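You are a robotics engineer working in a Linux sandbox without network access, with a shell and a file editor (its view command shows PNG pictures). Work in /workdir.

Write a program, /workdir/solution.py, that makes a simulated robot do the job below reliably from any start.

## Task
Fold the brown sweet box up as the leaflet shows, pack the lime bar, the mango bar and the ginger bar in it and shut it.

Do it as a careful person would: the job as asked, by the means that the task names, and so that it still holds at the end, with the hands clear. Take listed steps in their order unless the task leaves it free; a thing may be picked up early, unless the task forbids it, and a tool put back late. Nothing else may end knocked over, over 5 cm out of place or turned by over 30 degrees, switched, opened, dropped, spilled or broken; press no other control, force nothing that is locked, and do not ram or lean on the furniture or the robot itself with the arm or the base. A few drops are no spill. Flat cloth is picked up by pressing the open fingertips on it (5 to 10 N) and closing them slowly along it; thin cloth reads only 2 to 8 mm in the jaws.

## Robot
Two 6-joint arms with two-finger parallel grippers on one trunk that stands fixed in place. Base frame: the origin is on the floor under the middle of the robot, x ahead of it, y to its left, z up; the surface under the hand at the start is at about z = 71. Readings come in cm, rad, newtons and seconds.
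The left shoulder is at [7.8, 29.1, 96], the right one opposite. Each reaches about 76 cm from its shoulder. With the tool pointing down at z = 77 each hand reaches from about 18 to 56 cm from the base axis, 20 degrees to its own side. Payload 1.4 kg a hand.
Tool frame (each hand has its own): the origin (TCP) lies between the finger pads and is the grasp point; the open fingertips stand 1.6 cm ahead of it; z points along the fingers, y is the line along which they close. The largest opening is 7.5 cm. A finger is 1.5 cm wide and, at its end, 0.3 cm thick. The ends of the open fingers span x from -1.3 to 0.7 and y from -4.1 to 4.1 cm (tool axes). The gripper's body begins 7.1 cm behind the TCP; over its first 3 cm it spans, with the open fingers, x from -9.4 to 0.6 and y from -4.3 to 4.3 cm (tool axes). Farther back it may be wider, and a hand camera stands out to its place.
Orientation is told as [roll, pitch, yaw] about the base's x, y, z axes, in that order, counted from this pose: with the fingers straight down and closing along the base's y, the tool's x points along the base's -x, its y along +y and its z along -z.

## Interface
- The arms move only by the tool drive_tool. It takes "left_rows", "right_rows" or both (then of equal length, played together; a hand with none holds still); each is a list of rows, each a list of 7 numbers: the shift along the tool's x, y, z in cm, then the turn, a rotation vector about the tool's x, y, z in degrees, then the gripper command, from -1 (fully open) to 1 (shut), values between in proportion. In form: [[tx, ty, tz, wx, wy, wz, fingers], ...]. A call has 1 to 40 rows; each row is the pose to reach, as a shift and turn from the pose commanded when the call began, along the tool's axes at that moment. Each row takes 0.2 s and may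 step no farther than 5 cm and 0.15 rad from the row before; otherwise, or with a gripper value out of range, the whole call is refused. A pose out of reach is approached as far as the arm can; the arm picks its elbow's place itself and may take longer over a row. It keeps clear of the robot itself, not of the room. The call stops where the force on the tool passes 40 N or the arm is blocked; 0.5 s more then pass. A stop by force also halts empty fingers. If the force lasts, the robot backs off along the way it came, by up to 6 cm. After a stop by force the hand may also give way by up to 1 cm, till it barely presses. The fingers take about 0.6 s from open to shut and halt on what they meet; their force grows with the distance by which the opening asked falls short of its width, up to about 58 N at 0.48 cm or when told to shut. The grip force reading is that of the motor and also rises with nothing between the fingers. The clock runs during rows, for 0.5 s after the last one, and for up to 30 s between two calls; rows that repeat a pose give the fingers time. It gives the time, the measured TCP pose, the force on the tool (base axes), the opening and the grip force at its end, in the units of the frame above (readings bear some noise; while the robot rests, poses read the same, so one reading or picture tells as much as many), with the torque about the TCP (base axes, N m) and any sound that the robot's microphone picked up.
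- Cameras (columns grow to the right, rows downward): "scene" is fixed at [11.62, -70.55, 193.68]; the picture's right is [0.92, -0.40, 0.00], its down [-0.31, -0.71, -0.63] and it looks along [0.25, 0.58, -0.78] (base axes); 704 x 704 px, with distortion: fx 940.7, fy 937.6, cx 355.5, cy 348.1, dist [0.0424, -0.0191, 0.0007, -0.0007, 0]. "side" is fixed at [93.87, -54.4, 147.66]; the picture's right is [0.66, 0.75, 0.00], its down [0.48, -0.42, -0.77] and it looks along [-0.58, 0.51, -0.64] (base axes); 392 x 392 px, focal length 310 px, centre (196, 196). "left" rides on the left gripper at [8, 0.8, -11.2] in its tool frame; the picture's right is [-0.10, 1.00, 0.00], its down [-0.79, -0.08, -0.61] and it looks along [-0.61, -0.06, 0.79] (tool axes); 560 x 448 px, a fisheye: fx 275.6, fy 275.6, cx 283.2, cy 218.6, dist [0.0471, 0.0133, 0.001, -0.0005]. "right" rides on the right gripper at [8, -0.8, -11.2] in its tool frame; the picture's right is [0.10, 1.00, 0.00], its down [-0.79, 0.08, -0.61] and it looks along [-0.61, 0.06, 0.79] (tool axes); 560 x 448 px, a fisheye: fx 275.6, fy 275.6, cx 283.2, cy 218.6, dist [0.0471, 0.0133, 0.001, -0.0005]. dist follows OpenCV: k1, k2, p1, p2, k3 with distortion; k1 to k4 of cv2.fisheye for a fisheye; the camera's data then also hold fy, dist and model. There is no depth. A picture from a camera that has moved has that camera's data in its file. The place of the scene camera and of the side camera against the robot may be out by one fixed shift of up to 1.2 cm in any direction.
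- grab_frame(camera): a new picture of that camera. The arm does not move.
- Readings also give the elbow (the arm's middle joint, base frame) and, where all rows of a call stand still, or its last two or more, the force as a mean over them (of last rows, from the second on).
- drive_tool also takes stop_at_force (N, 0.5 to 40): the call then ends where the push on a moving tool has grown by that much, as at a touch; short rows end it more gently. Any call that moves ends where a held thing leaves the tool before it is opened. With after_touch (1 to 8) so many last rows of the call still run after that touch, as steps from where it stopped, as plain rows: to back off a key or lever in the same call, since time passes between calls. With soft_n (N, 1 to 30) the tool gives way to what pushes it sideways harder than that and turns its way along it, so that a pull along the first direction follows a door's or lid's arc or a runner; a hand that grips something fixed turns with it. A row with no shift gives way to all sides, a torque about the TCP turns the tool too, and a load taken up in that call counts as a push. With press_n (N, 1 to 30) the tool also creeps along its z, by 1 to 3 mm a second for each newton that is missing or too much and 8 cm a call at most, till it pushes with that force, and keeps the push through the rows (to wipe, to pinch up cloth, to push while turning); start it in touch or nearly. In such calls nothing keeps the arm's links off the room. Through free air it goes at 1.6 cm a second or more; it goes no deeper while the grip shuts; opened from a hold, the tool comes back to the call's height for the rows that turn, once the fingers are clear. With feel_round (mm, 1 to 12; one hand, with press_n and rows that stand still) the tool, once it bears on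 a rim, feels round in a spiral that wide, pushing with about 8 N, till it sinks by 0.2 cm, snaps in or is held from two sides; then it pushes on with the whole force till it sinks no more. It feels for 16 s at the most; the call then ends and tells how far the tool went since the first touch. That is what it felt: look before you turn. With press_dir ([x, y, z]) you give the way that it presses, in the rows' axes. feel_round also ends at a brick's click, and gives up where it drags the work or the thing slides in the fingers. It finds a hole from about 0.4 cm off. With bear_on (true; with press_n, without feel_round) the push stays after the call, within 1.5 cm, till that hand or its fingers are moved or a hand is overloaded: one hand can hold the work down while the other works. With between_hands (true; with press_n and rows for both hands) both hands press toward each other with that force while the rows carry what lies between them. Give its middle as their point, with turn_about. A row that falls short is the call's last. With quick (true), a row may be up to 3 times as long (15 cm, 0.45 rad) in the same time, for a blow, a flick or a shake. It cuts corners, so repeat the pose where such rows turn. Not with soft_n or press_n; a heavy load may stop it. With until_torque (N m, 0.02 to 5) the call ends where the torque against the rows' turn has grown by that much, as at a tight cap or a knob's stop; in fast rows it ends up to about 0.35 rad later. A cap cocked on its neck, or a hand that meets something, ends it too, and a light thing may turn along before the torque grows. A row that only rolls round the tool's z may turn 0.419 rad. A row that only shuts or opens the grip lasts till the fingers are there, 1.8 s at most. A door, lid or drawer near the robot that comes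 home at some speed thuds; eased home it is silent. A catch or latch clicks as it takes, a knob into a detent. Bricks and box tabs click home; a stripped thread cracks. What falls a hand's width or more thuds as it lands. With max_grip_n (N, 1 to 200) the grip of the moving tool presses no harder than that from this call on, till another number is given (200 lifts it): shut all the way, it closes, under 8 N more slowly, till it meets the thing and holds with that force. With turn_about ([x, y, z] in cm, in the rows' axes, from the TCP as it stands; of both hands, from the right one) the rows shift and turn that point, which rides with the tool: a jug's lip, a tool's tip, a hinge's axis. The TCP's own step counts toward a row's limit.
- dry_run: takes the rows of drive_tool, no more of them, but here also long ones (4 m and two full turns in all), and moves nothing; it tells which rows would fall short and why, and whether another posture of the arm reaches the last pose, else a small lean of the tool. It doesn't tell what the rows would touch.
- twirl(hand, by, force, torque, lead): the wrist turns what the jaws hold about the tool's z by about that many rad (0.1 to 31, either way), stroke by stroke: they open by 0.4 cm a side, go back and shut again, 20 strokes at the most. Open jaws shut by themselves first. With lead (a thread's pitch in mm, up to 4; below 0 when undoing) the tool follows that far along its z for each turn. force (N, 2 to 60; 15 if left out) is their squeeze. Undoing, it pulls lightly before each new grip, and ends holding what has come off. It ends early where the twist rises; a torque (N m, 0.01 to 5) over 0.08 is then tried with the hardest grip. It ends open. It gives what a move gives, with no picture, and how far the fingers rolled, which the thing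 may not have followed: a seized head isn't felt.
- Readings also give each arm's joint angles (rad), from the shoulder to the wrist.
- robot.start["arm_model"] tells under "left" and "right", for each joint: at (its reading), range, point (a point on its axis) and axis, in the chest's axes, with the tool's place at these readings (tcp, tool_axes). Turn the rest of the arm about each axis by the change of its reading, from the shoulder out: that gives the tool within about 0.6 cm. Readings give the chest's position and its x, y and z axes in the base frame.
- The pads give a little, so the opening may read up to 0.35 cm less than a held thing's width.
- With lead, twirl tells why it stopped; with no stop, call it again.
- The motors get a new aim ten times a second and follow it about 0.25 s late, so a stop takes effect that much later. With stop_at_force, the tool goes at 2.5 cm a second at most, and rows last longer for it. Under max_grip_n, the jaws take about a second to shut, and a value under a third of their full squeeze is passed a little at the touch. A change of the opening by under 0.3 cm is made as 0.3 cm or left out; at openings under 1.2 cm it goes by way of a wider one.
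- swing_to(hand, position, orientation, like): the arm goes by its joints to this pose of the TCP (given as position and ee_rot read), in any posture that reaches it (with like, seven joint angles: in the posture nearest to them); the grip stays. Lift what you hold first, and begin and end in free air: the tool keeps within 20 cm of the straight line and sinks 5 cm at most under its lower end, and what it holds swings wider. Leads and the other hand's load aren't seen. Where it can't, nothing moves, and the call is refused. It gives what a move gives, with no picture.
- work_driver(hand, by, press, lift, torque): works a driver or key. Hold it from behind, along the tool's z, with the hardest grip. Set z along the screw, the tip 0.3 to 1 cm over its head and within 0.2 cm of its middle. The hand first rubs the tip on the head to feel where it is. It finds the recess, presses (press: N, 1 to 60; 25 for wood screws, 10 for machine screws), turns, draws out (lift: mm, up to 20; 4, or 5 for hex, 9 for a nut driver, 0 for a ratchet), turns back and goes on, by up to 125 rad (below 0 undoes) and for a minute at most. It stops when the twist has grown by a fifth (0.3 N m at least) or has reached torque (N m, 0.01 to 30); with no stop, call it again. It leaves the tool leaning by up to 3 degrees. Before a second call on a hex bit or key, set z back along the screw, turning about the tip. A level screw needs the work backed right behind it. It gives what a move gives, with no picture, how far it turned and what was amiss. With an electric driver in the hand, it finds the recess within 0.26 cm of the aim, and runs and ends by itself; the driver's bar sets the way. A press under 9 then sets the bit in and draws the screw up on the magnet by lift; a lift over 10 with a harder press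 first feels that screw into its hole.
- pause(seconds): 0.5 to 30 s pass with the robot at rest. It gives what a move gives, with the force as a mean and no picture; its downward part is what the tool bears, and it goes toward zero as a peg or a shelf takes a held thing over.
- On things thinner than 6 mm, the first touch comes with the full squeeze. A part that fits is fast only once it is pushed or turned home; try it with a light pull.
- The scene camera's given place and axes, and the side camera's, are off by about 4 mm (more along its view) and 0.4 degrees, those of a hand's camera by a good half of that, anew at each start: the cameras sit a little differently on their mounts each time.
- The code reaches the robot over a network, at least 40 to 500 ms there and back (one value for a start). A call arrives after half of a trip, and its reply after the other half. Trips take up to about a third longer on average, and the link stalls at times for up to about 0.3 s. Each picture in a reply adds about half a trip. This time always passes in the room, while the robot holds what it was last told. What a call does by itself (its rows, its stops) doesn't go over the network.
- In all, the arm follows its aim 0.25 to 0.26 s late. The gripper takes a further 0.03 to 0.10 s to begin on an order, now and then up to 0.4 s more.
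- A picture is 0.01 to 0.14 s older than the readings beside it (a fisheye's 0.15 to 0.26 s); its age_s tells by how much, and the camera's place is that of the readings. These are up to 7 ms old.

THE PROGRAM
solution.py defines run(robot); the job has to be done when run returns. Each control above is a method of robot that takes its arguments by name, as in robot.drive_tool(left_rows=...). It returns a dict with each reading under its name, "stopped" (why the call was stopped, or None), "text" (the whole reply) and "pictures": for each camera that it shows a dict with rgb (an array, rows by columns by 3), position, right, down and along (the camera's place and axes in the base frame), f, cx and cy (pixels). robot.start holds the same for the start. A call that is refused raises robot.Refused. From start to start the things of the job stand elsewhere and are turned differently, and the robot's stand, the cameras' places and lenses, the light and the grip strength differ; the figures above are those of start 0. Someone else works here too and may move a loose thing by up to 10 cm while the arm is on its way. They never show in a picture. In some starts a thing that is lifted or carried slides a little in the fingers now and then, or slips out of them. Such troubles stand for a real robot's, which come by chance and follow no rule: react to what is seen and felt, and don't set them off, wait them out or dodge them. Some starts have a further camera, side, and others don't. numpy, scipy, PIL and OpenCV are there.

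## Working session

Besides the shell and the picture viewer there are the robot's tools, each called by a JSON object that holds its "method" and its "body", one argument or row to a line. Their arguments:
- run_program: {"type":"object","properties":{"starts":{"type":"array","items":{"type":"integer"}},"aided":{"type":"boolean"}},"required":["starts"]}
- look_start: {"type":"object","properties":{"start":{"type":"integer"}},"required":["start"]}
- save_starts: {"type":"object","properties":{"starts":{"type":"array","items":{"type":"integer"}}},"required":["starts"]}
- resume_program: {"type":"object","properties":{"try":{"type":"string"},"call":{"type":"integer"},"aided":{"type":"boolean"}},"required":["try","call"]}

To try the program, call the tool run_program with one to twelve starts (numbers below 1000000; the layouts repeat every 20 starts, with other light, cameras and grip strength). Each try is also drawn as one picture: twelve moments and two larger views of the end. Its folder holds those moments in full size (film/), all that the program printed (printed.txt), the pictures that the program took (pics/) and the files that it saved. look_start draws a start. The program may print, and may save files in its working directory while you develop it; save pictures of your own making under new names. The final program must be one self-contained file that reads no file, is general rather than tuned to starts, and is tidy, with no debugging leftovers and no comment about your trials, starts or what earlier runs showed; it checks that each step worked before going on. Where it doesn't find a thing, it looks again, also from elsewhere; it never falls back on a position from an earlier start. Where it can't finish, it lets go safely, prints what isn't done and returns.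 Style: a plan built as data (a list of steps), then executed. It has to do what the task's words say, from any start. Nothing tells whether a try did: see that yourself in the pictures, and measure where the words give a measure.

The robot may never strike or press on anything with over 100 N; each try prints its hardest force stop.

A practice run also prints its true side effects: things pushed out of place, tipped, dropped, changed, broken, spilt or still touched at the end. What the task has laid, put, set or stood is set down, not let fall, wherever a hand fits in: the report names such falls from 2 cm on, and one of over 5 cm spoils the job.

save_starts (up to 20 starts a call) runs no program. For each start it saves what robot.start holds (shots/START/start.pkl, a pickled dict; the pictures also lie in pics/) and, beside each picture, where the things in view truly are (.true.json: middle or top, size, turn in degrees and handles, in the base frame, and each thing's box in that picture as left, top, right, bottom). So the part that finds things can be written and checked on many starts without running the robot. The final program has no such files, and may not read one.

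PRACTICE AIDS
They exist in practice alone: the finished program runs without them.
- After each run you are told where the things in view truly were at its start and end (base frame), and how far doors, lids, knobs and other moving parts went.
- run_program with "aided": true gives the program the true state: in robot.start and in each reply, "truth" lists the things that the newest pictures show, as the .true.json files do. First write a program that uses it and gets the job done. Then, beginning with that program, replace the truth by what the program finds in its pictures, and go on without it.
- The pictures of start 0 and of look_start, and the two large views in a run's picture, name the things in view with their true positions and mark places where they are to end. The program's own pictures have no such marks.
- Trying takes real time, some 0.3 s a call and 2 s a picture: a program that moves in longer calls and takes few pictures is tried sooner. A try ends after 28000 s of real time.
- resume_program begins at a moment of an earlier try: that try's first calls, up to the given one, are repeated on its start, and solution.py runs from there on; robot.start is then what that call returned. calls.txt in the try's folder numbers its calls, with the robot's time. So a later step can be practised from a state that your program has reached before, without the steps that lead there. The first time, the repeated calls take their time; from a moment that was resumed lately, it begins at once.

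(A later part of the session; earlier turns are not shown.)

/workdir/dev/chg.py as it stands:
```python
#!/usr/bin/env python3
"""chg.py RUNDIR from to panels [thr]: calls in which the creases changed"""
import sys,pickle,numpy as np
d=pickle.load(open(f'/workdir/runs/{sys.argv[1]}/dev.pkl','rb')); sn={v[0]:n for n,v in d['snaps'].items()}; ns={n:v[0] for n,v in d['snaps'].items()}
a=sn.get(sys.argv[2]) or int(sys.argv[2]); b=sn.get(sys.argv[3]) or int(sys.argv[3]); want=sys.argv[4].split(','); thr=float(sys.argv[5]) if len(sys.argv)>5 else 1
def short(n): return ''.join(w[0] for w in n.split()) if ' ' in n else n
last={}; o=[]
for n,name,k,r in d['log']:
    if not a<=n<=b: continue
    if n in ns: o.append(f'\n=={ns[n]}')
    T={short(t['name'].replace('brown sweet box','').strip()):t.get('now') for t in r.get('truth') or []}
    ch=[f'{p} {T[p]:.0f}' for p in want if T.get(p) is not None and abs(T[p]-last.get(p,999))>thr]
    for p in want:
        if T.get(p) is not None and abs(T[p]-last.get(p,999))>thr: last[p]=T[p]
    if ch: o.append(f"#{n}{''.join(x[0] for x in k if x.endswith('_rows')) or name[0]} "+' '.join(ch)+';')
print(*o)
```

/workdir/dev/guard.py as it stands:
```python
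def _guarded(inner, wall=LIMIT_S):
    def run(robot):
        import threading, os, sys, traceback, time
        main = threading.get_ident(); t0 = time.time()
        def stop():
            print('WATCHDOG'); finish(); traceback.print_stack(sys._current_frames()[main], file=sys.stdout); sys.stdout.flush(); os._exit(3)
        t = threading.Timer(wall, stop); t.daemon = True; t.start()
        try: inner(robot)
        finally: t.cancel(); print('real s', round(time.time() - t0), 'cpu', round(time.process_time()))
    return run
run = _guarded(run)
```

```bash
cd /workdir && dev/st.sh 073_start11 side2 iw | cut -c1-260 | head -40; echo ......; dev/st.sh 073_start11 far2 | cut -c1-260 | head -60
```

```text
== side2 @134 t=253.4
 l. l. l. [105 t25 i-4.8 g5.3 G0 a104] [138 t30 i-4.8 g3.5 G0 a135] [151 t27 i-4.8 g3.0 G5 a144] [158 t23 i-4.6 g2.6 G5 a148] [158 t23 i-4.6 g2.6 G5 a148] #161l (40.4 17.6 -10) ls 90/89 lfe -8~4/-16 lbe -14/-17

......

== far2 @384 t=738.5
 #387l (40.3 17.4 -10) lfe 3/-16
 [105 t28 i-5.4 g5.7 G0 a108] [138 t27 i-5.2 g4.0 G0 a132] [151 t25 i-4.4 g3.2 G2 a136] [158 t28 i-3.5 g2.3 G3 a136] [158 t28 i-3.5 g2.3 G3 a136] #400l (40.1 17.4 -10) lfe 3/-16 rs 83/81 rfe -8~4/-1
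 #403l (40.1 17.4 -10) lfe 3/-16 rfe -8~4/-1
 [105 t24 i-5.2 g5.5 G0 a106] [146 t26 i-4.8 g3.5 G3 a136] [159 t24 i-3.6 g2.5 G3 a136] [166 t33 i-2.7 g1.5 G4 a136] [166 t33 i-2.7 g1.5 G4 a136] #416l (39.9 17.3 -11) lfe 3/-16 rfe -10~4/-1
 #419l (39.9 17.4 -10) lfe 3/-16 rfe -10~4/-1
 [105 t23 i-5.3 g5.3 G0 a107] [150 t25 i-4.6 g3.3 G3 a136] [163 t23 i-3.1 g2.2 G3 a136] [170 t33 i-2.2 g0.8 G0 a115] [170 t33 i-2.2 g0.8 G0 a115] #432l WIDE (38.3 17.3 -10) lfe 3/-16 rfe -12~4/-1
 #435l (38.3 17.4 -10) lfe 3/-16 rfe -12~4/-1
 #443l (40.4 17.5 -10) lfe 3/-16 rfe -12~4/-1
 #446l (40.4 17.5 -10) lfe 3/-16 rfe -12~4/-1
 [105 t23 i-5.3 g5.5 G0 a106] [150 t25 i-4.6 g3.3 G3 a136] [163 t23 i-3.1 g2.2 G3 a136] [170 t33 i-2.1 g1.0 G4 a130] [170 t33 i-2.1 g1.0 G4 a130] #459l (39.8 17.4 -10) lfe 3/-16 rfe -12~4/-1
 #462l (39.8 17.4 -10) lfe 3/-16 rfe -12~4/-1
 [105 t23 i-5.1 g5.3 G0 a107] [150 t26 i-4.5 g3.2 G3 a136] [163 t24 i-3.0 g2.1 G3 a136] [170 t33 i-1.9 g0.8 G5 a134] [170 t33 i-1.9 g0.8 G5 a134] #475l (39.6 17.3 -10) lfe 3/-16 rfe -12~4/-1
 #478l (39.6 17.4 -10) lfe 3/-16 rfe -12~4/-1
 [105 t23 i-5.3 g5.4 G0 a108] [150 t24 i-4.7 g3.4 G3 a136] [163 t22 i-3.2 g2.3 G3 a136] [170 t33 i-2.3 g1.1 G4 a135] [170 t33 i-2.3 g1.1 G4 a135] #491l (39.1 17.3 -10) lfe 3/-16 rfe -12~4/-1
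 #494l (39.2 17.3 -10) lfe 3/-16 rfe -12~4/-1
 #502l (40.3 17.4 -10) lfe 3/-16 rfe -12~4/-1
 #505l (40.3 17.4 -10) lfe 3/-16 rfe -12~4/-1
 [105 t23 i-5.3 g5.5 G0 a107] [150 t25 i-4.5 g3.3 G2 a136] [163 t24 i-3.1 g2.2 G3 a136] [170 t33 i-2.2 g0.8 G0 a115] [170 t33 i-2.2 g0.8 G0 a115] #518l WIDE (38.7 17.4 -10) lfe 3/-16 rfe -12~4/-1
 #521l (38.7 17.5 -10) lfe 3/-16 rfe -12~4/-1
 #529l (40.3 17.6 -10) lfe 3/-16 rfe -12~4/-1
 #532l (40.3 17.5 -10) lfe 3/-16 rfe -12~4/-1
 [105 t23 i-5.4 g5.5 G0 a108] [150 t24 i-4.8 g3.5 G3 a136] [163 t21 i-3.5 g2.5 G3 a136] [170 t33 i-2.6 g1.2 G2 a134] [170 t33 i-2.6 g1.2 G2 a134] #545l (39.6 17.3 -10) lfe 3/-16 rfe -12~4/-1
 #548l (39.7 17.4 -10) lfe 3/-16 rfe -12~4/-1
 [105 t23 i-5.3 g5.4 G0 a107] [150 t25 i-4.7 g3.4 G3 a136] [163 t22 i-3.5 g2.4 G3 a136] [170 t33 i-2.6 g1.2 G3 a134] [170 t33 i-2.6 g1.2 G3 a134] #561l (39.1 17.4 -11) lfe 3/-16 rfe -12~4/-1
 #564l (39.1 17.4 -11) lfe 3/-16 rfe -12~4/-1
 #572l (40.4 17.5 -10) lfe 3/-16 rfe -12~4/-1
 #575l (40.4 17.4 -10) lfe 3/-16 rfe -12~4/-1
 [105 t23 i-5.2 g5.3 G0 a107] [150 t25 i-4.5 g3.2 G3 a136] [163 t24 i-3.1 g2.2 G3 a136] [170 t33 i-2.2 g1.0 G3 a134] [170 t33 i-2.2 g1.0 G3 a134] #588l (39.9 17.3 -10) lfe 3/-16 rfe -12~4/-1
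 #591l (39.9 17.3 -10) lfe 3/-16 rfe -12~4/-1
 [105 t23 i-5.4 g5.5 G0 a107] [150 t24 i-4.7 g3.4 G3 a136] [163 t22 i-3.2 g2.3 G3 a136] [170 t32 i-2.4 g0.8 G0 a119] [170 t32 i-2.4 g0.8 G0 a119] #604l WIDE (38.3 17.3 -10) lfe 3/-16 rfe -12~4/-1
 #607l (38.3 17.3 -10) lfe 3/-16 rfe -12~4/-1
 #615l (40.3 17.5 -10) lfe 3/-16 rfe -12~4/-1
 #618l (40.3 17.5 -10) lfe 3/-16 rfe -12~4/-1
 [105 t23 i-5.5 g5.5 G0 a109] [150 t23 i-4.8 g3.5 G2 a136] [163 t21 i-3.5 g2.5 G3 a136] [170 t33 i-2.6 g1.2 G3 a134] [170 t33 i-2.6 g1.2 G3 a134] #631l (39.6 17.4 -11) lfe 3/-16 rfe -12~4/-1
 press right side over: right side does not stay folded #635l (39.6 17.4 -11) ls 87/89 lfe 3/-16 rs 86/82 rfe -12~5
 #638l (39.6 17.3 -11) lfe 3/-16 rfe -2/-1
 [105 t22 i-5.4 g5.5 G0 a107] [138 t27 i-5.3 g3.9 G0 a134] [151 t24 i-4.7 g3.4 G3 a136] [158 t26 i-3.5 g2.4 G3 a136] [158 t26 i-3.5 g2.4 G3 a136] #651l (39.6 17.4 -11) lfe 3/-16 rfe -8~4/-1
 #654l (39.6 17.4 -11) lfe 3/-16 rfe -8~4/-1
 [105 t23 i-5.5 g5.5 G0 a108] [145 t25 i-5.0 g3.7 G2 a136] [158 t23 i-4.1 g2.9 G3 a136] [165 t30 i-3.0 g1.9 G4 a136] [165 t30 i-3.0 g1.9 G4 a136] #667l (39.4 17.4 -11) lfe 3/-16 rfe -10~4/-1
 #670l (39.4 17.5 -11) lfe 3/-16 rfe -10~4/-1
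 [105 t23 i-5.5 g5.4 G0 a109] [150 t23 i-5.0 g3.5 G3 a135] [163 t20 i-3.8 g2.6 G3 a136] [170 t32 i-2.9 g1.5 G3 a135] [170 t32 i-2.9 g1.5 G3 a135] #683l (39.0 17.3 -11) lfe 3/-16 rfe -12~4/-1
 #686l (39.0 17.4 -11) lfe 3/-16 rfe -12~4/-1
 #694l (40.1 17.4 -10) lfe 3/-16 rfe -12~4/-1
 #697l (40.1 17.4 -10) lfe 3/-16 rfe -12~4/-1
 [105 t23 i-5.5 g5.5 G0 a107] [150 t24 i-5.0 g3.6 G3 a136] [163 t20 i-3.7 g2.6 G4 a136] [170 t32 i-2.9 g1.4 G1 a132] [170 t32 i-2.9 g1.4 G1 a132] #710l (39.4 17.3 -11) lfe 3/-16 rfe -12~4/-1
 #713l (39.4 17.4 -11) lfe 3/-16 rfe -12~4/-1
 [105 t22 i-5.5 g5.3 G0 a109] [150 t24 i-4.9 g3.5 G3 a136] [163 t21 i-3.6 g2.5 G3 a136] [170 t32 i-2.8 g1.3 G2 a134] [170 t32 i-2.8 g1.3 G2 a134] #726l (38.7 17.3 -11) lfe 3/-16 rfe -12~4/-1
 #729l (38.6 17.3 -11) lfe 3/-16 rfe -12~4/-1
 #737l (40.3 17.5 -10) lfe 3/-16 rfe -12~4/-1
 #740l (40.3 17.4 -10) lfe 3/-16 rfe -12~4/-1
 [105 t22 i-5.5 g5.5 G0 a107] [150 t24 i-4.8 g3.5 G3 a136] [163 t21 i-3.5 g2.5 G4 a136] [170 t32 i-2.7 g1.2 G2 a134] [170 t32 i-2.7 g1.2 G2 a134] #753l (39.5 17.2 -10) lfe 3/-16 rfe -12~4/-1
 #756l (39.5 17.3 -10) lfe 3/-16 rfe -12~4/-1
 [105 t23 i-5.3 g5.3 G0 a108] [150 t24 i-4.7 g3.4 G3 a136] [163 t22 i-3.3 g2.3 G3 a136] [170 t33 i-2.5 g1.0 G0 a120] [170 t33 i-2.5 g1.0 G0 a120] #769l (38.2 17.1 -9) lfe 3/-16 rfe -12~4/-1
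 #772l (38.2 17.1 -9) lfe 3/-16 rfe -12~4/-1
 #780l (40.3 17.7 -10) lfe 3/-16 rfe -12~4/-1
 #783l (40.4 17.6 -10) lfe 3/-16 rfe -12~4/-1
 [105 t23 i-5.4 g5.3 G0 a109] [150 t24 i-4.7 g3.4 G2 a136] [163 t22 i-3.5 g2.4 G3 a136] [170 t33 i-2.7 g1.3 G3 a135] [170 t33 i-2.7 g1.3 G3 a135] #796l (39.9 17.5 -10) lfe 3/-16 rfe -12~4/-1
 #799l (39.9 17.6 -10) lfe 3/-16 rfe -12~4/-1
```

```bash
cd /workdir; cat dev/x3.py; cat dev/mk.py
```

```text
NAMES='find side side2 iw far far2 surv lbe rbe lfe rfe up lift raise roll rwing lwing flap liftlid back lime mango ginger shut'.split()
assert len(NAMES)==len(PLAN)
def main(rig):
    for k in range(NAMES.index(FROM) if FROM else 0,len(PLAN)):
        snap(rig,NAMES[k])
        if NAMES[k]==UNTIL: return
        if not carry_out(rig,PLAN[k],PLAN[k-1]): print('GAVE UP at',NAMES[k]); return
    clear_hands(rig); snap(rig,'done')
#!/usr/bin/env python3
"""mk.py exp.py [RUNprefix:stepname ...] ; env LIMIT UNTIL"""
import sys,glob,pickle,base64,zlib,os,py_compile
os.chdir('/workdir')
s=''.join(open(f).read() for f in sorted(glob.glob('src/*.py')))
states=[]
for a in sys.argv[2:]:
    run,step=a.split(':')
    for f in glob.glob(f'runs/{run}/dev.pkl') or sorted(glob.glob(f'runs/{run}*/dev.pkl')):
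        for n,(name,blob,key) in pickle.load(open(f,'rb'))['snaps'].items():
            if name==step: states.append((n,name,key,base64.b64encode(zlib.compress(blob)).decode())); print(f.split('/')[1],n,name)
s+='UNTIL=%r\n'%os.environ.get('UNTIL')
s+=f'STATES={states!r}\n'+open('dev/harness.py').read()+open(sys.argv[1]).read()+'\n'+open('dev/guard.py').read().replace('LIMIT_S',os.environ.get('LIMIT','600'))
open('solution.py','w').write(s); py_compile.compile('solution.py',doraise=True)
```

```bash
cd /workdir && for s in 0 2 19; do echo "##### $s"; dev/st.sh 073_start$s roll rwing | cut -c1-230 | head -75; done
```

```text
##### 0

== roll @760 t=1737.5
 #766l (41.6 17.7 -11) iw 69/70
 l. l. hold l tip [0.49 3.48 0.67] gap 0.0 r. force [-1.54 0.26 0.27] miss [-0.09 -0.06 0.02] #787 true {iw: 96.8, fw: 60.5}
 force [-1.34 0.66 2.43] miss [0.14 0.05 0.25] #791 true {iw: 88.1, fw: 70.5}
 force [-0.2 1.43 3.04] miss [0.23 0.02 0.11] #795 true {iw: 87.2, fw: 84.3}
 force [-0.2 1.6 -0.03] miss [-0.04 0.01 -0.16] #796 true {iw: 87.2, fw: 84.9}
 force [-0.42 1.13 -2.5 ] miss [-0.15 0.01 -0. ] #797 true {iw: 98.7, fw: 83.0}
 force [-1.32 -0.64 0.07] miss [0.09 0.11 0.11] #801 true {wt: 4.9, iw: 115.5, fw: 83.6, rs: 86.0}
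 force [-0.61 1.52 -3.52] miss [0.13 0.02 -0.16] #804 true {wt: 5.1, iw: 127.5, fw: 87.6, rs: 87.6}
 #805 STOP r-left force [0.52 2.94 -6.21] miss [0.18 -0.05 -0.32] #810 true {iw: 136.1, wt: 12.9, fw: 90.5, lfe: 90.0, rs: 88.7}
 force [1.27 3.16 -9. ] miss [0.09 -0.14 -0.46] #814 true {iw: 131.2, fw: 90.5, wt: 30.0, lfe: 89.9, rs: 89.4}
 #817 STOP r-left #820 STOP r-left #821 STOP r-left #822 STOP r-left force [-0.5 0.08 -5.67] miss [-1.26 -1.37 -0.07] #824 true {fw: 90.5, iw: 121.4, wt: 55.3, lfe: 90.0, rs: 89.3
 rolled r tip [1.26 -5.38 1.67] gap 1.08 #824 true {fw: 90.5, iw: 121.4, wt: 55.3, lfe: 90.0, rs: 89.3, ls: 90.3}
 force [-0.71 -1.45 -3.57] miss [-0.03 -0.12 -0.39] #829 true {iw: 123.7, fw: 89.9, wt: 39.5, rs: 88.9, ls: 90.
 force [-0.82 -2.43 -0.34] miss [0.21 -0.05 -0.11] #833 true {lfe: 89.8, iw: 125.2, fw: 90.2, wt: 40.5, ls: 90.
 pinch r tip [-3.98 -6.59 1.86] gap 1.47 #834 true {lfe: 90.0, iw: 125.7, fw: 90.5, wt: 43.4, ls: 90.3, rs: 89.1}
 #840l (43.0 10.3 -10) lfe 90/90 rs 89/89 rfe 86/90 fw 92/91 wt 55/58 iw 119/121
 force [-0.27 -0.32 -0.53] miss [-0.06 -0.03 -0. ] #842 true {rfe: 90.0}
 #844l (43.0 10.2 -10) rfe 86/90
 force [0.08 -0.33 -1.22] miss [-0.09 0.08 -0.17] #846 true {rfe: 90.0}
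 (10, 0, 6, 0.88, 21.1) l tip [5.57 -6.96 5.09] gap 0.0 #849 true {rfe: 90.0, iw: 120.6, fw: 90.6, wt: 58.8}
 (18, 0, 6, 0.88, 21.8) l tip [5.53 -7.04 5.05] gap 0.0 #851 true {rfe: 90.0, iw: 120.4, fw: 90.6, wt: 58.9}
 (25, 0, 6, 0.88, 21.1) l tip [5.4 -7.09 4.88] gap 0.0 #853 true {rfe: 90.0, iw: 120.3, fw: 90.6, wt: 59.0}
 (25, 0, 30, 0.84, 41.0) l tip [5.4 -7.12 4.88] gap 0.0 #855 true {rfe: 90.0, iw: 120.4, fw: 90.6, wt: 59.0}
 (25, 0, 6, 0.84, 41.8) l tip [5.4 -7.13 4.88] gap 0.0 #857 true {rfe: 90.0, iw: 120.4, fw: 90.6, wt: 59.0}
 (25, 1.5, 6, 1.36, 2.7) l tip [5.38 -7.11 4.87] gap 0.0 #859 true {rfe: 89.7, iw: 119.7, fw: 90.1, wt: 51.8}
 (25, 2.2, 6, 2.17, 1.0) l tip [5.38 -7.1 4.87] gap 0.0 #861 true {iw: 107.5, fw: 88.3, wt: 50.8}
 (28, 2.2, 6, 2.17, 0.6) l tip [5.45 -7.1 4.91] gap 0.0 #863 true {iw: 107.5, fw: 88.3, wt: 50.7}
 (25, 1.7, 30, 1.71, 1.4) l tip [5.45 -7.06 4.92] gap 0.0 #865 true {rfe: 89.6, iw: 114.7, fw: 89.3, wt: 50.3}
 (25, 0, 30, 0.84, 37.8) l tip [5.47 -7.15 4.9 ] gap 0.0 #867 true {rfe: 90.0, iw: 122.3, fw: 90.6, wt: 56.9}
 (25, 0, 6, 0.84, 38.0) l tip [5.51 -7.16 4.93] gap 0.0 #869 true {rfe: 90.0, iw: 122.0, fw: 90.6, wt: 57.2}
 (28, 0, 6, 0.84, 37.5) l tip [5.52 -7.16 4.92] gap 0.0 #871 true {rfe: 90.0, iw: 121.8, fw: 90.6, wt: 57.4}
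 (28, 1.2, 6, 1.01, 5.3) l tip [5.52 -7.15 4.92] gap 0.0 #873 true {rfe: 90.0, iw: 121.7, fw: 90.5, wt: 54.1}
 latched r tip [-3.76 -5.58 2.53] gap 1.01 #876 true {rfe: 90.0}
 #879l (42.8 11.2 -10) rfe 85/90 iw 118/122
 force [-0.17 -0.22 -0.15] miss [-0.16 -0.11 -0.05] #880 true {rfe: 90.0}
 #882l (42.8 11.1 -10) rfe 85/90 iw 118/122
 force [-0.21 -0.16 -0.15] miss [-0.2 -0.07 -0.06] #883 true {iw: 121.6, rfe: 90.0}
 (10, 0, 6, 1.01, 4.5) l tip [5.63 -6.49 5.4 ] gap 0.0 #886 true {rfe: 90.0, iw: 121.1, fw: 90.5, wt: 55.1}
 (18, 0, 6, 1.01, 4.0) l tip [5.61 -6.58 5.35] gap 0.0 #888 true {rfe: 90.0, iw: 119.7, fw: 90.5, wt: 57.3}
 (25, 0, 6, 1.01, 3.3) l tip [5.51 -6.57 5.11] gap 0.0 #890 true {rfe: 89.6, iw: 107.8, fw: 89.8, wt: 70.4}
 (25, 0, 30, 0.94, 25.9) l tip [5.52 -6.58 5.11] gap 0.0 #892 true {rfe: 89.6, iw: 107.8, fw: 89.8, wt: 70.5}
 (25, 0, 6, 0.98, 7.5) l tip [5.51 -6.59 5.1 ] gap 0.0 #894 true {rfe: 89.6, iw: 107.9, fw: 89.8, wt: 70.4}
 (25, 1.5, 6, 1.5, 0.4) l tip [5.45 -6.44 5.05] gap 0.0 #896 true {rfe: 89.6, iw: 108.2, fw: 89.7, wt: 70.0}
 (25, 2.2, 6, 2.2, 0.3) l tip [5.45 -6.44 5.05] gap 0.0 #898 true {rfe: 89.6, iw: 108.0, wt: 70.0, fw: 89.7}
 (28, 2.2, 6, 2.2, 1.2) l tip [5.45 -6.44 5.04] gap 0.0 #900 true {rfe: 89.6, iw: 107.9, wt: 70.0, fw: 89.7}
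 (25, 1.7, 30, 1.71, 0.0) l tip [5.45 -6.42 5.04] gap 0.0 #902 true {iw: 107.8, rfe: 89.6, wt: 70.0, fw: 89.7}
 (25, 0, 30, 0.94, 32.9) l tip [5.49 -6.51 5.03] gap 0.0 #904 true {iw: 107.6, rfe: 89.6, fw: 89.7, wt: 70.5}
 (25, 0, 6, 0.94, 32.6) l tip [5.48 -6.52 5.03] gap 0.0 #906 true {iw: 107.6, rfe: 89.6, fw: 89.7, wt: 70.5}
 (28, 0, 6, 0.94, 32.8) l tip [5.48 -6.53 5.03] gap 0.0 #908 true {iw: 107.7, rfe: 89.6, fw: 89.8, wt: 70.5}
 (28, 1.2, 6, 1.26, 0.3) l tip [5.46 -6.39 5.02] gap 0.0 #910 true {iw: 108.0, wt: 70.1, rfe: 89.6, fw: 89.7}
 latched r tip [-3.04 -6.01 2.95] gap 0.84 #913 true {wt: 59.5, rfe: 90.0}
 #916l (43.1 11.3 -11) rfe 85/90 wt 55/60
 force [-0.15 -0.23 -0.32] miss [-0.17 -0.09 -0.11] #917 true {wt: 59.6, rfe: 90.0}
 #919l (43.1 11.3 -11) rfe 85/90 wt 55/60
 force [-0.01 -0.12 -0.17] miss [-0.04 -0.05 -0.05] #920 true {wt: 59.6, rfe: 90.0}
 (10, 0, 6, 0.84, 20.5) l tip [5.61 -7.15 5.02] gap 0.0 #923 true {rfe: 90.0, wt: 59.8, iw: 119.7, fw: 90.5}
 (18, 0, 6, 0.84, 20.2) l tip [5.59 -7.24 4.98] gap 0.0 #925 true {rfe: 90.0, wt: 59.9, iw: 119.5, fw: 90.5}
 (25, 0, 6, 0.84, 20.7) l tip [5.55 -7.25 4.89] gap 0.0 #927 true {rfe: 90.0, wt: 60.0, iw: 119.4, fw: 90.5}
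 (25, 0, 30, 0.84, 28.1) l tip [5.55 -7.25 4.89] gap 0.0 #929 true {rfe: 90.0, wt: 60.0, iw: 119.4, fw: 90.5}
 (25, 0, 6, 1.05, 10.6) l tip [4.04 -7.12 0.86] gap 0.0 #931 true {rfe: 90.0, wt: 56.5, iw: 120.4, fw: 90.5}
 (25, 1.5, 6, 1.5, 3.3) l tip [3.91 -6.71 0.4 ] gap 0.0 #933 true {rfe: 89.6, wt: 49.5, iw: 118.5, fw: 89.9}
 (25, 2.2, 6, 2.2, 0.5) l tip [3.9 -6.71 0.4 ] gap 0.0 #935 true {rfe: 89.4, wt: 45.4, iw: 105.1, fw: 88.0}
 (28, 2.2, 6, 2.2, 0.8) l tip [3.92 -6.72 0.4 ] gap 0.0 #937 true {rfe: 89.4, wt: 45.4, iw: 105.1, fw: 88.0}
 (25, 1.7, 30, 1.75, 0.8) l tip [3.91 -6.72 0.39] gap 0.0 #939 true {wt: 47.6, rfe: 89.5, iw: 108.7, fw: 88.7}
 (25, 0, 30, 1.01, 26.0) l tip [3.91 -6.72 0.4 ] gap 0.0 #941 true {wt: 52.9, rfe: 89.9, iw: 122.2, fw: 90.5}
 (25, 0, 6, 0.91, 29.5) l tip [3.91 -6.72 0.4 ] gap 0.0 #943 true {wt: 55.7, rfe: 90.0, iw: 121.6, fw: 90.6}
 (28, 0, 6, 0.91, 29.1) l tip [3.93 -6.73 0.41] gap 0.0 #945 true {wt: 55.9, rfe: 90.0, iw: 121.6, fw: 90.6}
 (28, 1.2, 6, 1.12, 10.3) l tip [3.93 -6.73 0.41] gap 0.0 #947 true {wt: 48.9, rfe: 89.8, iw: 121.3, fw: 90.3}
 latched r tip [-2.75 -4.92 3.99] gap 1.05 #950 true {wt: 49.3, rfe: 89.8}
 #958l (42.9 13.8 -7) fw 53/54 wt 35~4/37 iw 82~4/82
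 #958l (42.9 13.8 -7) rs 91/87
 roll front wall into its slots: tabs of front wall do not click home #962l (42.9 13.7 -7) rs 92/87
 l. #973l (42.3 10.4 -10) lfe 93/87
##### 2

== roll @590 t=1285.0
 l. l. l. hold l tip [0.17 3.62 0.29] gap 0.0 r. force [-0.04 3.68 -3.53] miss [-0.22 -0.25 -0.64] #616 true {iw: 81.2, fw: 67.0, lfe: 86.1}
 force [-0.07 3.85 -3.43] miss [-0.22 -0.17 -0.53] #618 true {iw: 81.2, fw: 75.6, lfe: 87.4}
 force [-0.11 3.87 -3.42] miss [-0.23 -0.11 -0.47] #619 true {iw: 81.2, fw: 85.3, rfe: 88.4, lfe: 88.9}
 force [-1.77 -0.44 -1.48] miss [0.04 0.3 1.22] #623 true {wt: 4.9, iw: 110.0, fw: 79.5, rfe: 88.1, lfe: 88.1, 
 force [-0.83 1.48 -1.65] miss [0.56 0.41 0.43] #627 true {wt: 4.4, iw: 107.9, fw: 73.7, lfe: 87.3, rfe: 87.2, 
 force [0.76 1.73 -2.65] miss [0.15 0.17 0.32] #631 true {wt: 5.0, iw: 116.3, fw: 81.7, lfe: 88.7, rfe: 88.7, r
 force [1.24 2.36 -1.84] miss [0.11 0.18 0.14] #635 true {iw: 127.9, wt: 6.0, fw: 86.3, lfe: 89.3, rfe: 89.3, r
 force [1.48 3.09 -1.32] miss [0.17 0.05 -0.1 ] #636 true {iw: 139.1, wt: 9.1, fw: 90.4, lfe: 89.9, rfe: 89.9, 
 force [2.29 3.93 -4.05] miss [0.04 -0.05 -0.38] #640 true {iw: 136.1, wt: 20.0, fw: 90.6, lfe: 90.0, rfe: 90.0
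 force [2.55 3.99 -7.45] miss [-0.07 -0.14 -0.5 ] #644 true {iw: 127.4, wt: 42.4, fw: 90.6, lfe: 90.1, rfe: 90.
 rolled r tip [0.07 -6.61 2.1 ] gap 1.21 #644 true {iw: 127.4, wt: 42.4, fw: 90.6, lfe: 90.1, rfe: 90.1, rs: 90.5, ls: 90.5}
 force [-2.99 0.57 -2.59] miss [-0.75 -0.19 -0.64] #649 true {iw: 127.3, wt: 32.8, fw: 90.4, lfe: 89.8, rfe: 89
 force [-3.59 -0.13 -1.76] miss [-0.54 -0.28 -0.45] #652 true {iw: 127.1, fw: 90.4, lfe: 89.9, wt: 36.1, rfe: 8
 pinch r tip [-2.83 -6.54 2.23] gap 1.5 #653 true {iw: 127.2, fw: 90.5, lfe: 90.0, wt: 39.6, rfe: 89.9, ls: 90.5, rs: 88.7}
 #658l (41.4 10.5 -14) ls 90/90 lfe 90/90 rs 89/89 rfe 90/90 fw 88/90 wt 52/40 iw 117/127
 force [0.13 0.43 0.92] miss [-0.03 0.2 0.01] #660 true {iw: 127.1, wt: 40.2}
 #662l (41.4 10.6 -14) wt 52/40 iw 117/127
 force [0.43 0.37 0.41] miss [0.18 0.03 0.06] #664 true {iw: 127.1, wt: 40.2}
 (10, 0, 6, 1.43, 4.6) l tip [5.38 -6.69 5.16] gap 0.0 #667 true {iw: 126.6, fw: 90.5, wt: 41.5}
 (18, 0, 6, 1.21, 4.3) l tip [5.33 -6.74 5.07] gap 0.0 #669 true {iw: 123.9, fw: 90.5, wt: 48.4}
 (25, 0, 6, 0.9, 29.1) l tip [5.31 -6.65 4.75] gap 0.0 #671 true {iw: 104.1, fw: 89.7, wt: 76.2}
 (25, 0, 30, 0.9, 29.4) l tip [5.3 -6.66 4.75] gap 0.0 #673 true {iw: 103.8, fw: 89.7, wt: 76.5}
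 (25, 0, 6, 0.9, 29.2) l tip [5.3 -6.67 4.75] gap 0.0 #675 true {iw: 103.7, fw: 89.7, wt: 76.6}
 #676 heard=click, click (25, 1.5, 6, 1.5, 0.2) l tip [5.3 -6.58 4.65] gap 0.0 #677 true {iw: 96.0, fw: 89.5, wt: 84.5}
 latched r tip [-1.45 -6.93 2.28] gap 0.95 #680 true {iw: 97.6, wt: 82.9}
 #687l (41.3 10.8 -12) wt 78/81 iw 102/98

##### 19

== roll @750 t=1654.9
 l. l. l. hold l tip [0.4 3.86 0.75] gap 0.0 r. force [-0.68 2. -3.94] miss [-0.47 -0.55 -1. ] #777 true {iw: 85.0, fw: 77.1, lfe: 87.7}
 force [-1.74 0.85 0.26] miss [0.07 0.21 0.43] #781 true {iw: 93.4, fw: 70.8}
 force [-1.01 1.79 2.82] miss [0.24 0.14 0.41] #785 true {iw: 84.9, fw: 84.8, lfe: 88.8, rfe: 94.2}
 force [-0.28 2.86 -0.67] miss [0.19 0.08 0.04] #787 true {iw: 84.0, fw: 87.7, lfe: 89.3, rfe: 97.3}
 force [0.77 4.73 -6.31] miss [0.13 -0.03 -0.16] #790 true {iw: 88.2, fw: 90.5, lfe: 90.1, rfe: 101.5}
 force [1.91 7.17 -14.2 ] miss [0.16 -0.1 -0.64] #794 true {wt: 6.2, iw: 91.5, fw: 92.3, rfe: 104.8, lfe: 112.9
 force [1.41 5.91 -15.29] miss [0.12 -0.07 -1.32] #798 true {iw: 102.2, fw: 91.6, rfe: 102.0, lfe: 109.1, rs: 8
 #800 STOP r-left force [-0.08 2.78 -7.63] miss [-0.18 0.03 0.69] #804 true {fw: 90.5, iw: 131.0, wt: 26.8, lfe: 89.9, rs: 88.7}
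 force [-1.75 0.02 1.38] miss [-0.26 -0.09 0.44] #808 true {fw: 90.5, iw: 127.1, wt: 39.6, lfe: 89.9, rs: 89.0}
 force [-2.99 -1.3 6.79] miss [-0.19 -0.11 0.12] #812 true {iw: 122.5, fw: 90.5, wt: 52.2, lfe: 90.0, rs: 89.2}
 rolled r tip [0.19 -6.64 1.48] gap 1.15 #812 true {iw: 122.5, fw: 90.5, wt: 52.2, lfe: 90.0, rs: 89.2}
 force [-3.21 -1.35 1.27] miss [0.01 -0.27 -0.21] #817 true {iw: 126.7, fw: 90.3, wt: 37.4, lfe: 89.8, rs: 88.9
 force [-2.86 -1.53 2.34] miss [-0.41 -0.28 -0.01] #820 true {lfe: 89.8, iw: 126.1, fw: 90.4, wt: 39.6, rs: 89.
 pinch r tip [-2.99 -6.67 1.76] gap 1.48 #821 true {lfe: 90.0, iw: 125.4, fw: 90.5, wt: 44.4, rs: 89.1}
 #827l (42.5 11.2 -9) ls 89/90 lfe 90/90 rs 89/89 fw 89/90 wt 53/46 iw 118/125
 force [-0.09 0.06 -0.6 ] miss [-0.02 -0.02 -0. ] #829 true {iw: 124.7, wt: 45.8}
 #831l (42.4 11.1 -9) wt 53/48 iw 118/124
 force [0.16 -0.3 -0.36] miss [0.1 -0.13 -0.08] #832 true {iw: 122.3}
 (10, 0, 6, 0.82, 36.4) l tip [5.34 -6.6 5.6 ] gap 0.0 #835 true {fw: 90.6, iw: 121.2, wt: 58.1}
 (18, 0, 6, 0.82, 36.7) l tip [5.33 -6.59 5.63] gap 0.0 #837 true {fw: 90.6, iw: 120.9, wt: 58.5}
 (25, 0, 6, 0.82, 36.7) l tip [5.14 -6.52 5.48] gap 0.0 #839 true {fw: 90.6, iw: 120.5, wt: 58.8}
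 (25, 0, 30, 0.82, 36.6) l tip [5.14 -6.53 5.47] gap 0.0 #841 true {fw: 90.6, iw: 120.3, wt: 59.1}
 (25, 0, 6, 0.84, 36.9) l tip [5.15 -6.53 5.47] gap 0.0 #843 true {fw: 90.6, iw: 120.1, wt: 59.3}
 (25, 1.5, 6, 1.54, 0.3) l tip [5.15 -6.53 5.38] gap 0.0 #845 true {fw: 89.3, iw: 101.9, wt: 71.6}
 (25, 2.2, 6, 2.23, 1.1) l tip [5.15 -6.53 5.38] gap 0.0 #847 true {iw: 101.4, fw: 89.2, wt: 71.8}
 (28, 2.2, 6, 2.23, 0.2) l tip [5.15 -6.52 5.38] gap 0.0 #849 true {iw: 100.9, fw: 89.2, wt: 72.1}
 (25, 1.7, 30, 1.76, 0.0) l tip [5.21 -6.55 5.42] gap 0.0 #851 true {iw: 100.3, fw: 89.2, wt: 72.4}
 (25, 0, 30, 0.87, 33.4) l tip [5.24 -6.51 5.45] gap 0.0 #853 true {fw: 90.0, iw: 109.1, wt: 71.1}
 (25, 0, 6, 0.87, 33.8) l tip [5.24 -6.52 5.45] gap 0.0 #855 true {fw: 90.0, iw: 109.1, wt: 71.1}
 (28, 0, 6, 0.87, 34.2) l tip [5.25 -6.52 5.46] gap 0.0 #857 true {fw: 90.0, iw: 109.0, wt: 71.2}
 #858 heard=click, click (28, 1.2, 6, 1.17, 0.6) l tip [5.24 -6.49 5.32] gap 0.0 #859 true {iw: 96.6, fw: 89.6, wt: 83.9}
 latched r tip [-2.44 -6.31 1.37] gap 0.92 #862 true {iw: 98.5, wt: 82.0}
 #870l (42.7 11.9 -10) wt 78/80 iw 101/99
```

```bash
cd /workdir && for s in 19 2 6 0; do echo "##### $s"; python3 dev/chg.py 073_start$s lbe roll ls,rs,lbe,rbe,lfe,rfe 1.5 | cut -c1-200 | head -40; done; python3 dev/sum.py 072 | cut -c1-330
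```

```text
##### 19

==lbe #596p ls 89 rs 82 lbe -16 lfe -16 rfe -1; #597r rbe -1; #603l ls 87; #619l lbe 146; #621l lbe 85; 
==rbe #629l rbe 124; #631l rs 81 rbe 71; #638l rs 79 rbe 125; #640l rbe 74; #647l rs 76 rbe 127; #649l rbe 75; #656l rbe 155; #658l rbe 91; 
==lfe #675r lfe 141; #676r lfe 145; #678r lfe 84; 
==rfe #689r rfe 153; #691r rfe 89; 
==up 
==lift 
==raise #745r ls 85 lfe 92 rfe 95; #747r lfe 84 rfe 89; 
==roll
##### 2

==lbe #462p ls 91 rs 83 lbe -25 lfe -25 rfe -1; #463r rbe -1; #473l lbe 144; #475l lbe 84; 
==rbe #484l rs 92 rbe 121; #486l rs 83 rbe 70; #493l rbe 132; #495l rs 80 rbe 78; #502l rbe 140; #504l rbe 83; 
==lfe #522r lfe 141; #523r ls 88 lfe 143; #525r lfe 84; 
==rfe #533r rfe 143; #535r rfe 83; 
==up 
==lift 
==raise #585r ls 85 lfe 89 rfe 89; #587r lfe 84 rfe 83; 
==roll
##### 6
##### 0

==lbe #627p ls 91 rs 83 lbe -30 lfe -29 rfe -1; #628r rbe -0; #639l ls 77 lbe -23; #640l ls 92 lbe 93; #641l ls 82 lbe 163; #643l lbe 95; 
==rbe #651l rs 92 rbe 109; #653l rs 83 rbe 63; #660l rbe 139; #662l rs 81 rbe 81; 
==lfe #680r ls 66 lfe -25; #681r ls 88 lfe 142; #682r lfe 146; #684r lfe 86; 
==rfe #692r rs 78 rfe 158; #694r rfe 92; 
==up 
==lift 
==raise #752r ls 86 lfe 89; #754r lfe 86; 
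==roll
072_start0 find 9 W1, side 234, far 291 S1, iw 88, surv 15, lbe 138 S2, rbe 48, lfe 58, rfe 29, up 28, lift 37, raise 29, >roll t=1007 W1 S2 R1 real s 1996
      [lbe] the right hand cannot hold the box down
      [lbe] the right hand cannot hold the box down
      [roll] the tabs of the front wall do not click home
      [roll] the tabs of the front wall do not click home
      [roll] the tabs of the front wall do not click home
      [roll] GAVE UP at roll
072_start2 find 8 W1, side 474 S2, far 277 S1, iw 119, surv 14, lbe 42, rbe 66, lfe 60, rfe 26, up 27, lift 36, raise 26, >roll t=1177 R1 real s 2478
      [roll] the tabs of the front wall do not click home
      [roll] the tabs of the front wall do not click home
      [roll] the tabs of the front wall do not click home
      [roll] GAVE UP at roll
072_start3 find 7 W1, side 304 S5, far 196 W1, iw 110, surv 14, lbe 36, rbe 44, lfe 53, rfe 25, up 42, lift 32, raise 25, roll 345, rwing 178, lwing 213, flap 179, liftlid 49, back 31, lime 54, mango 39, ginger 40, shut 115, >done t=2133 real s 2951
      [roll] the tabs of the front wall do not click home
072_start4 find 10 W1, side 248 S1, far 210, iw 130, surv 15, lbe 38, rbe 69, lfe 59, rfe 27, up 25, lift 35, raise 33, roll 229 N1 R5, rwing 253 R4, lwing 225, flap 192, liftlid 53, back 33, lime 57 R1, mango 46, ginger 46, shut 116 N1, >done t=2151 real s 2844
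072_start9 find 10 W1, side 261 W1, far 299 W3, iw 125, surv 14, lbe 59, rbe 68, lfe 63, rfe 27, up 26, lift 38, raise 27, roll 251 N1 R1, rwing 202, lwing 248, flap 193, liftlid 52, back 33, lime 55 W1 N2 R1, mango 45 N1, ginger 47 N1, shut 176, >done t=2320 real s 3115
072_start11 find 10 W1, side 324 W1, far 173, iw 180, surv 14, lbe 38, rbe 48, lfe 60, rfe 27, >up t=873 real s 1806
      [up] the inner wall does not stay folded
      [up] the inner wall does not stay folded
      [up] the inner wall does not stay folded
      [up] GAVE UP at up
072_start16 find 7 W1, side 162, far 188 W1, iw 142, surv 13, lbe 65 W1, rbe 79 W3, lfe 54, rfe 24, up 24, lift 32, raise 30, >roll t=821 W16 N26 R5 real s 1743
      [roll] the left hand cannot reach the top of the front wall
      [roll] the box does not stay where it is seen
      [roll] the box does not stay where it is seen
      [roll] GAVE UP at roll
072_start19 find 8 W1, side 209, far 172, iw 114, surv 36, lbe 36, rbe 47, lfe 56, rfe 25, up 25, lift 35, raise 40, >roll t=804 R1 real s 1897
      [roll] the tabs of the front wall do not click home
      [roll] the tabs of the front wall do not click home
      [roll] the tabs of the front wall do not click home
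      [roll] GAVE UP at rollTraceback (most recent call last):
  File "/workdir/dev/chg.py", line 5, in <module>
    a=sn.get(sys.argv[2]) or int(sys.argv[2]); b=sn.get(sys.argv[3]) or int(sys.argv[3]); want=sys.argv[4].split(','); thr=float(sys.argv[5]) if len(sys.argv)>5 else 1
                                                                        ~~~^^^^^^^^^^^^^
ValueError: invalid literal for int() with base 10: 'roll'
```

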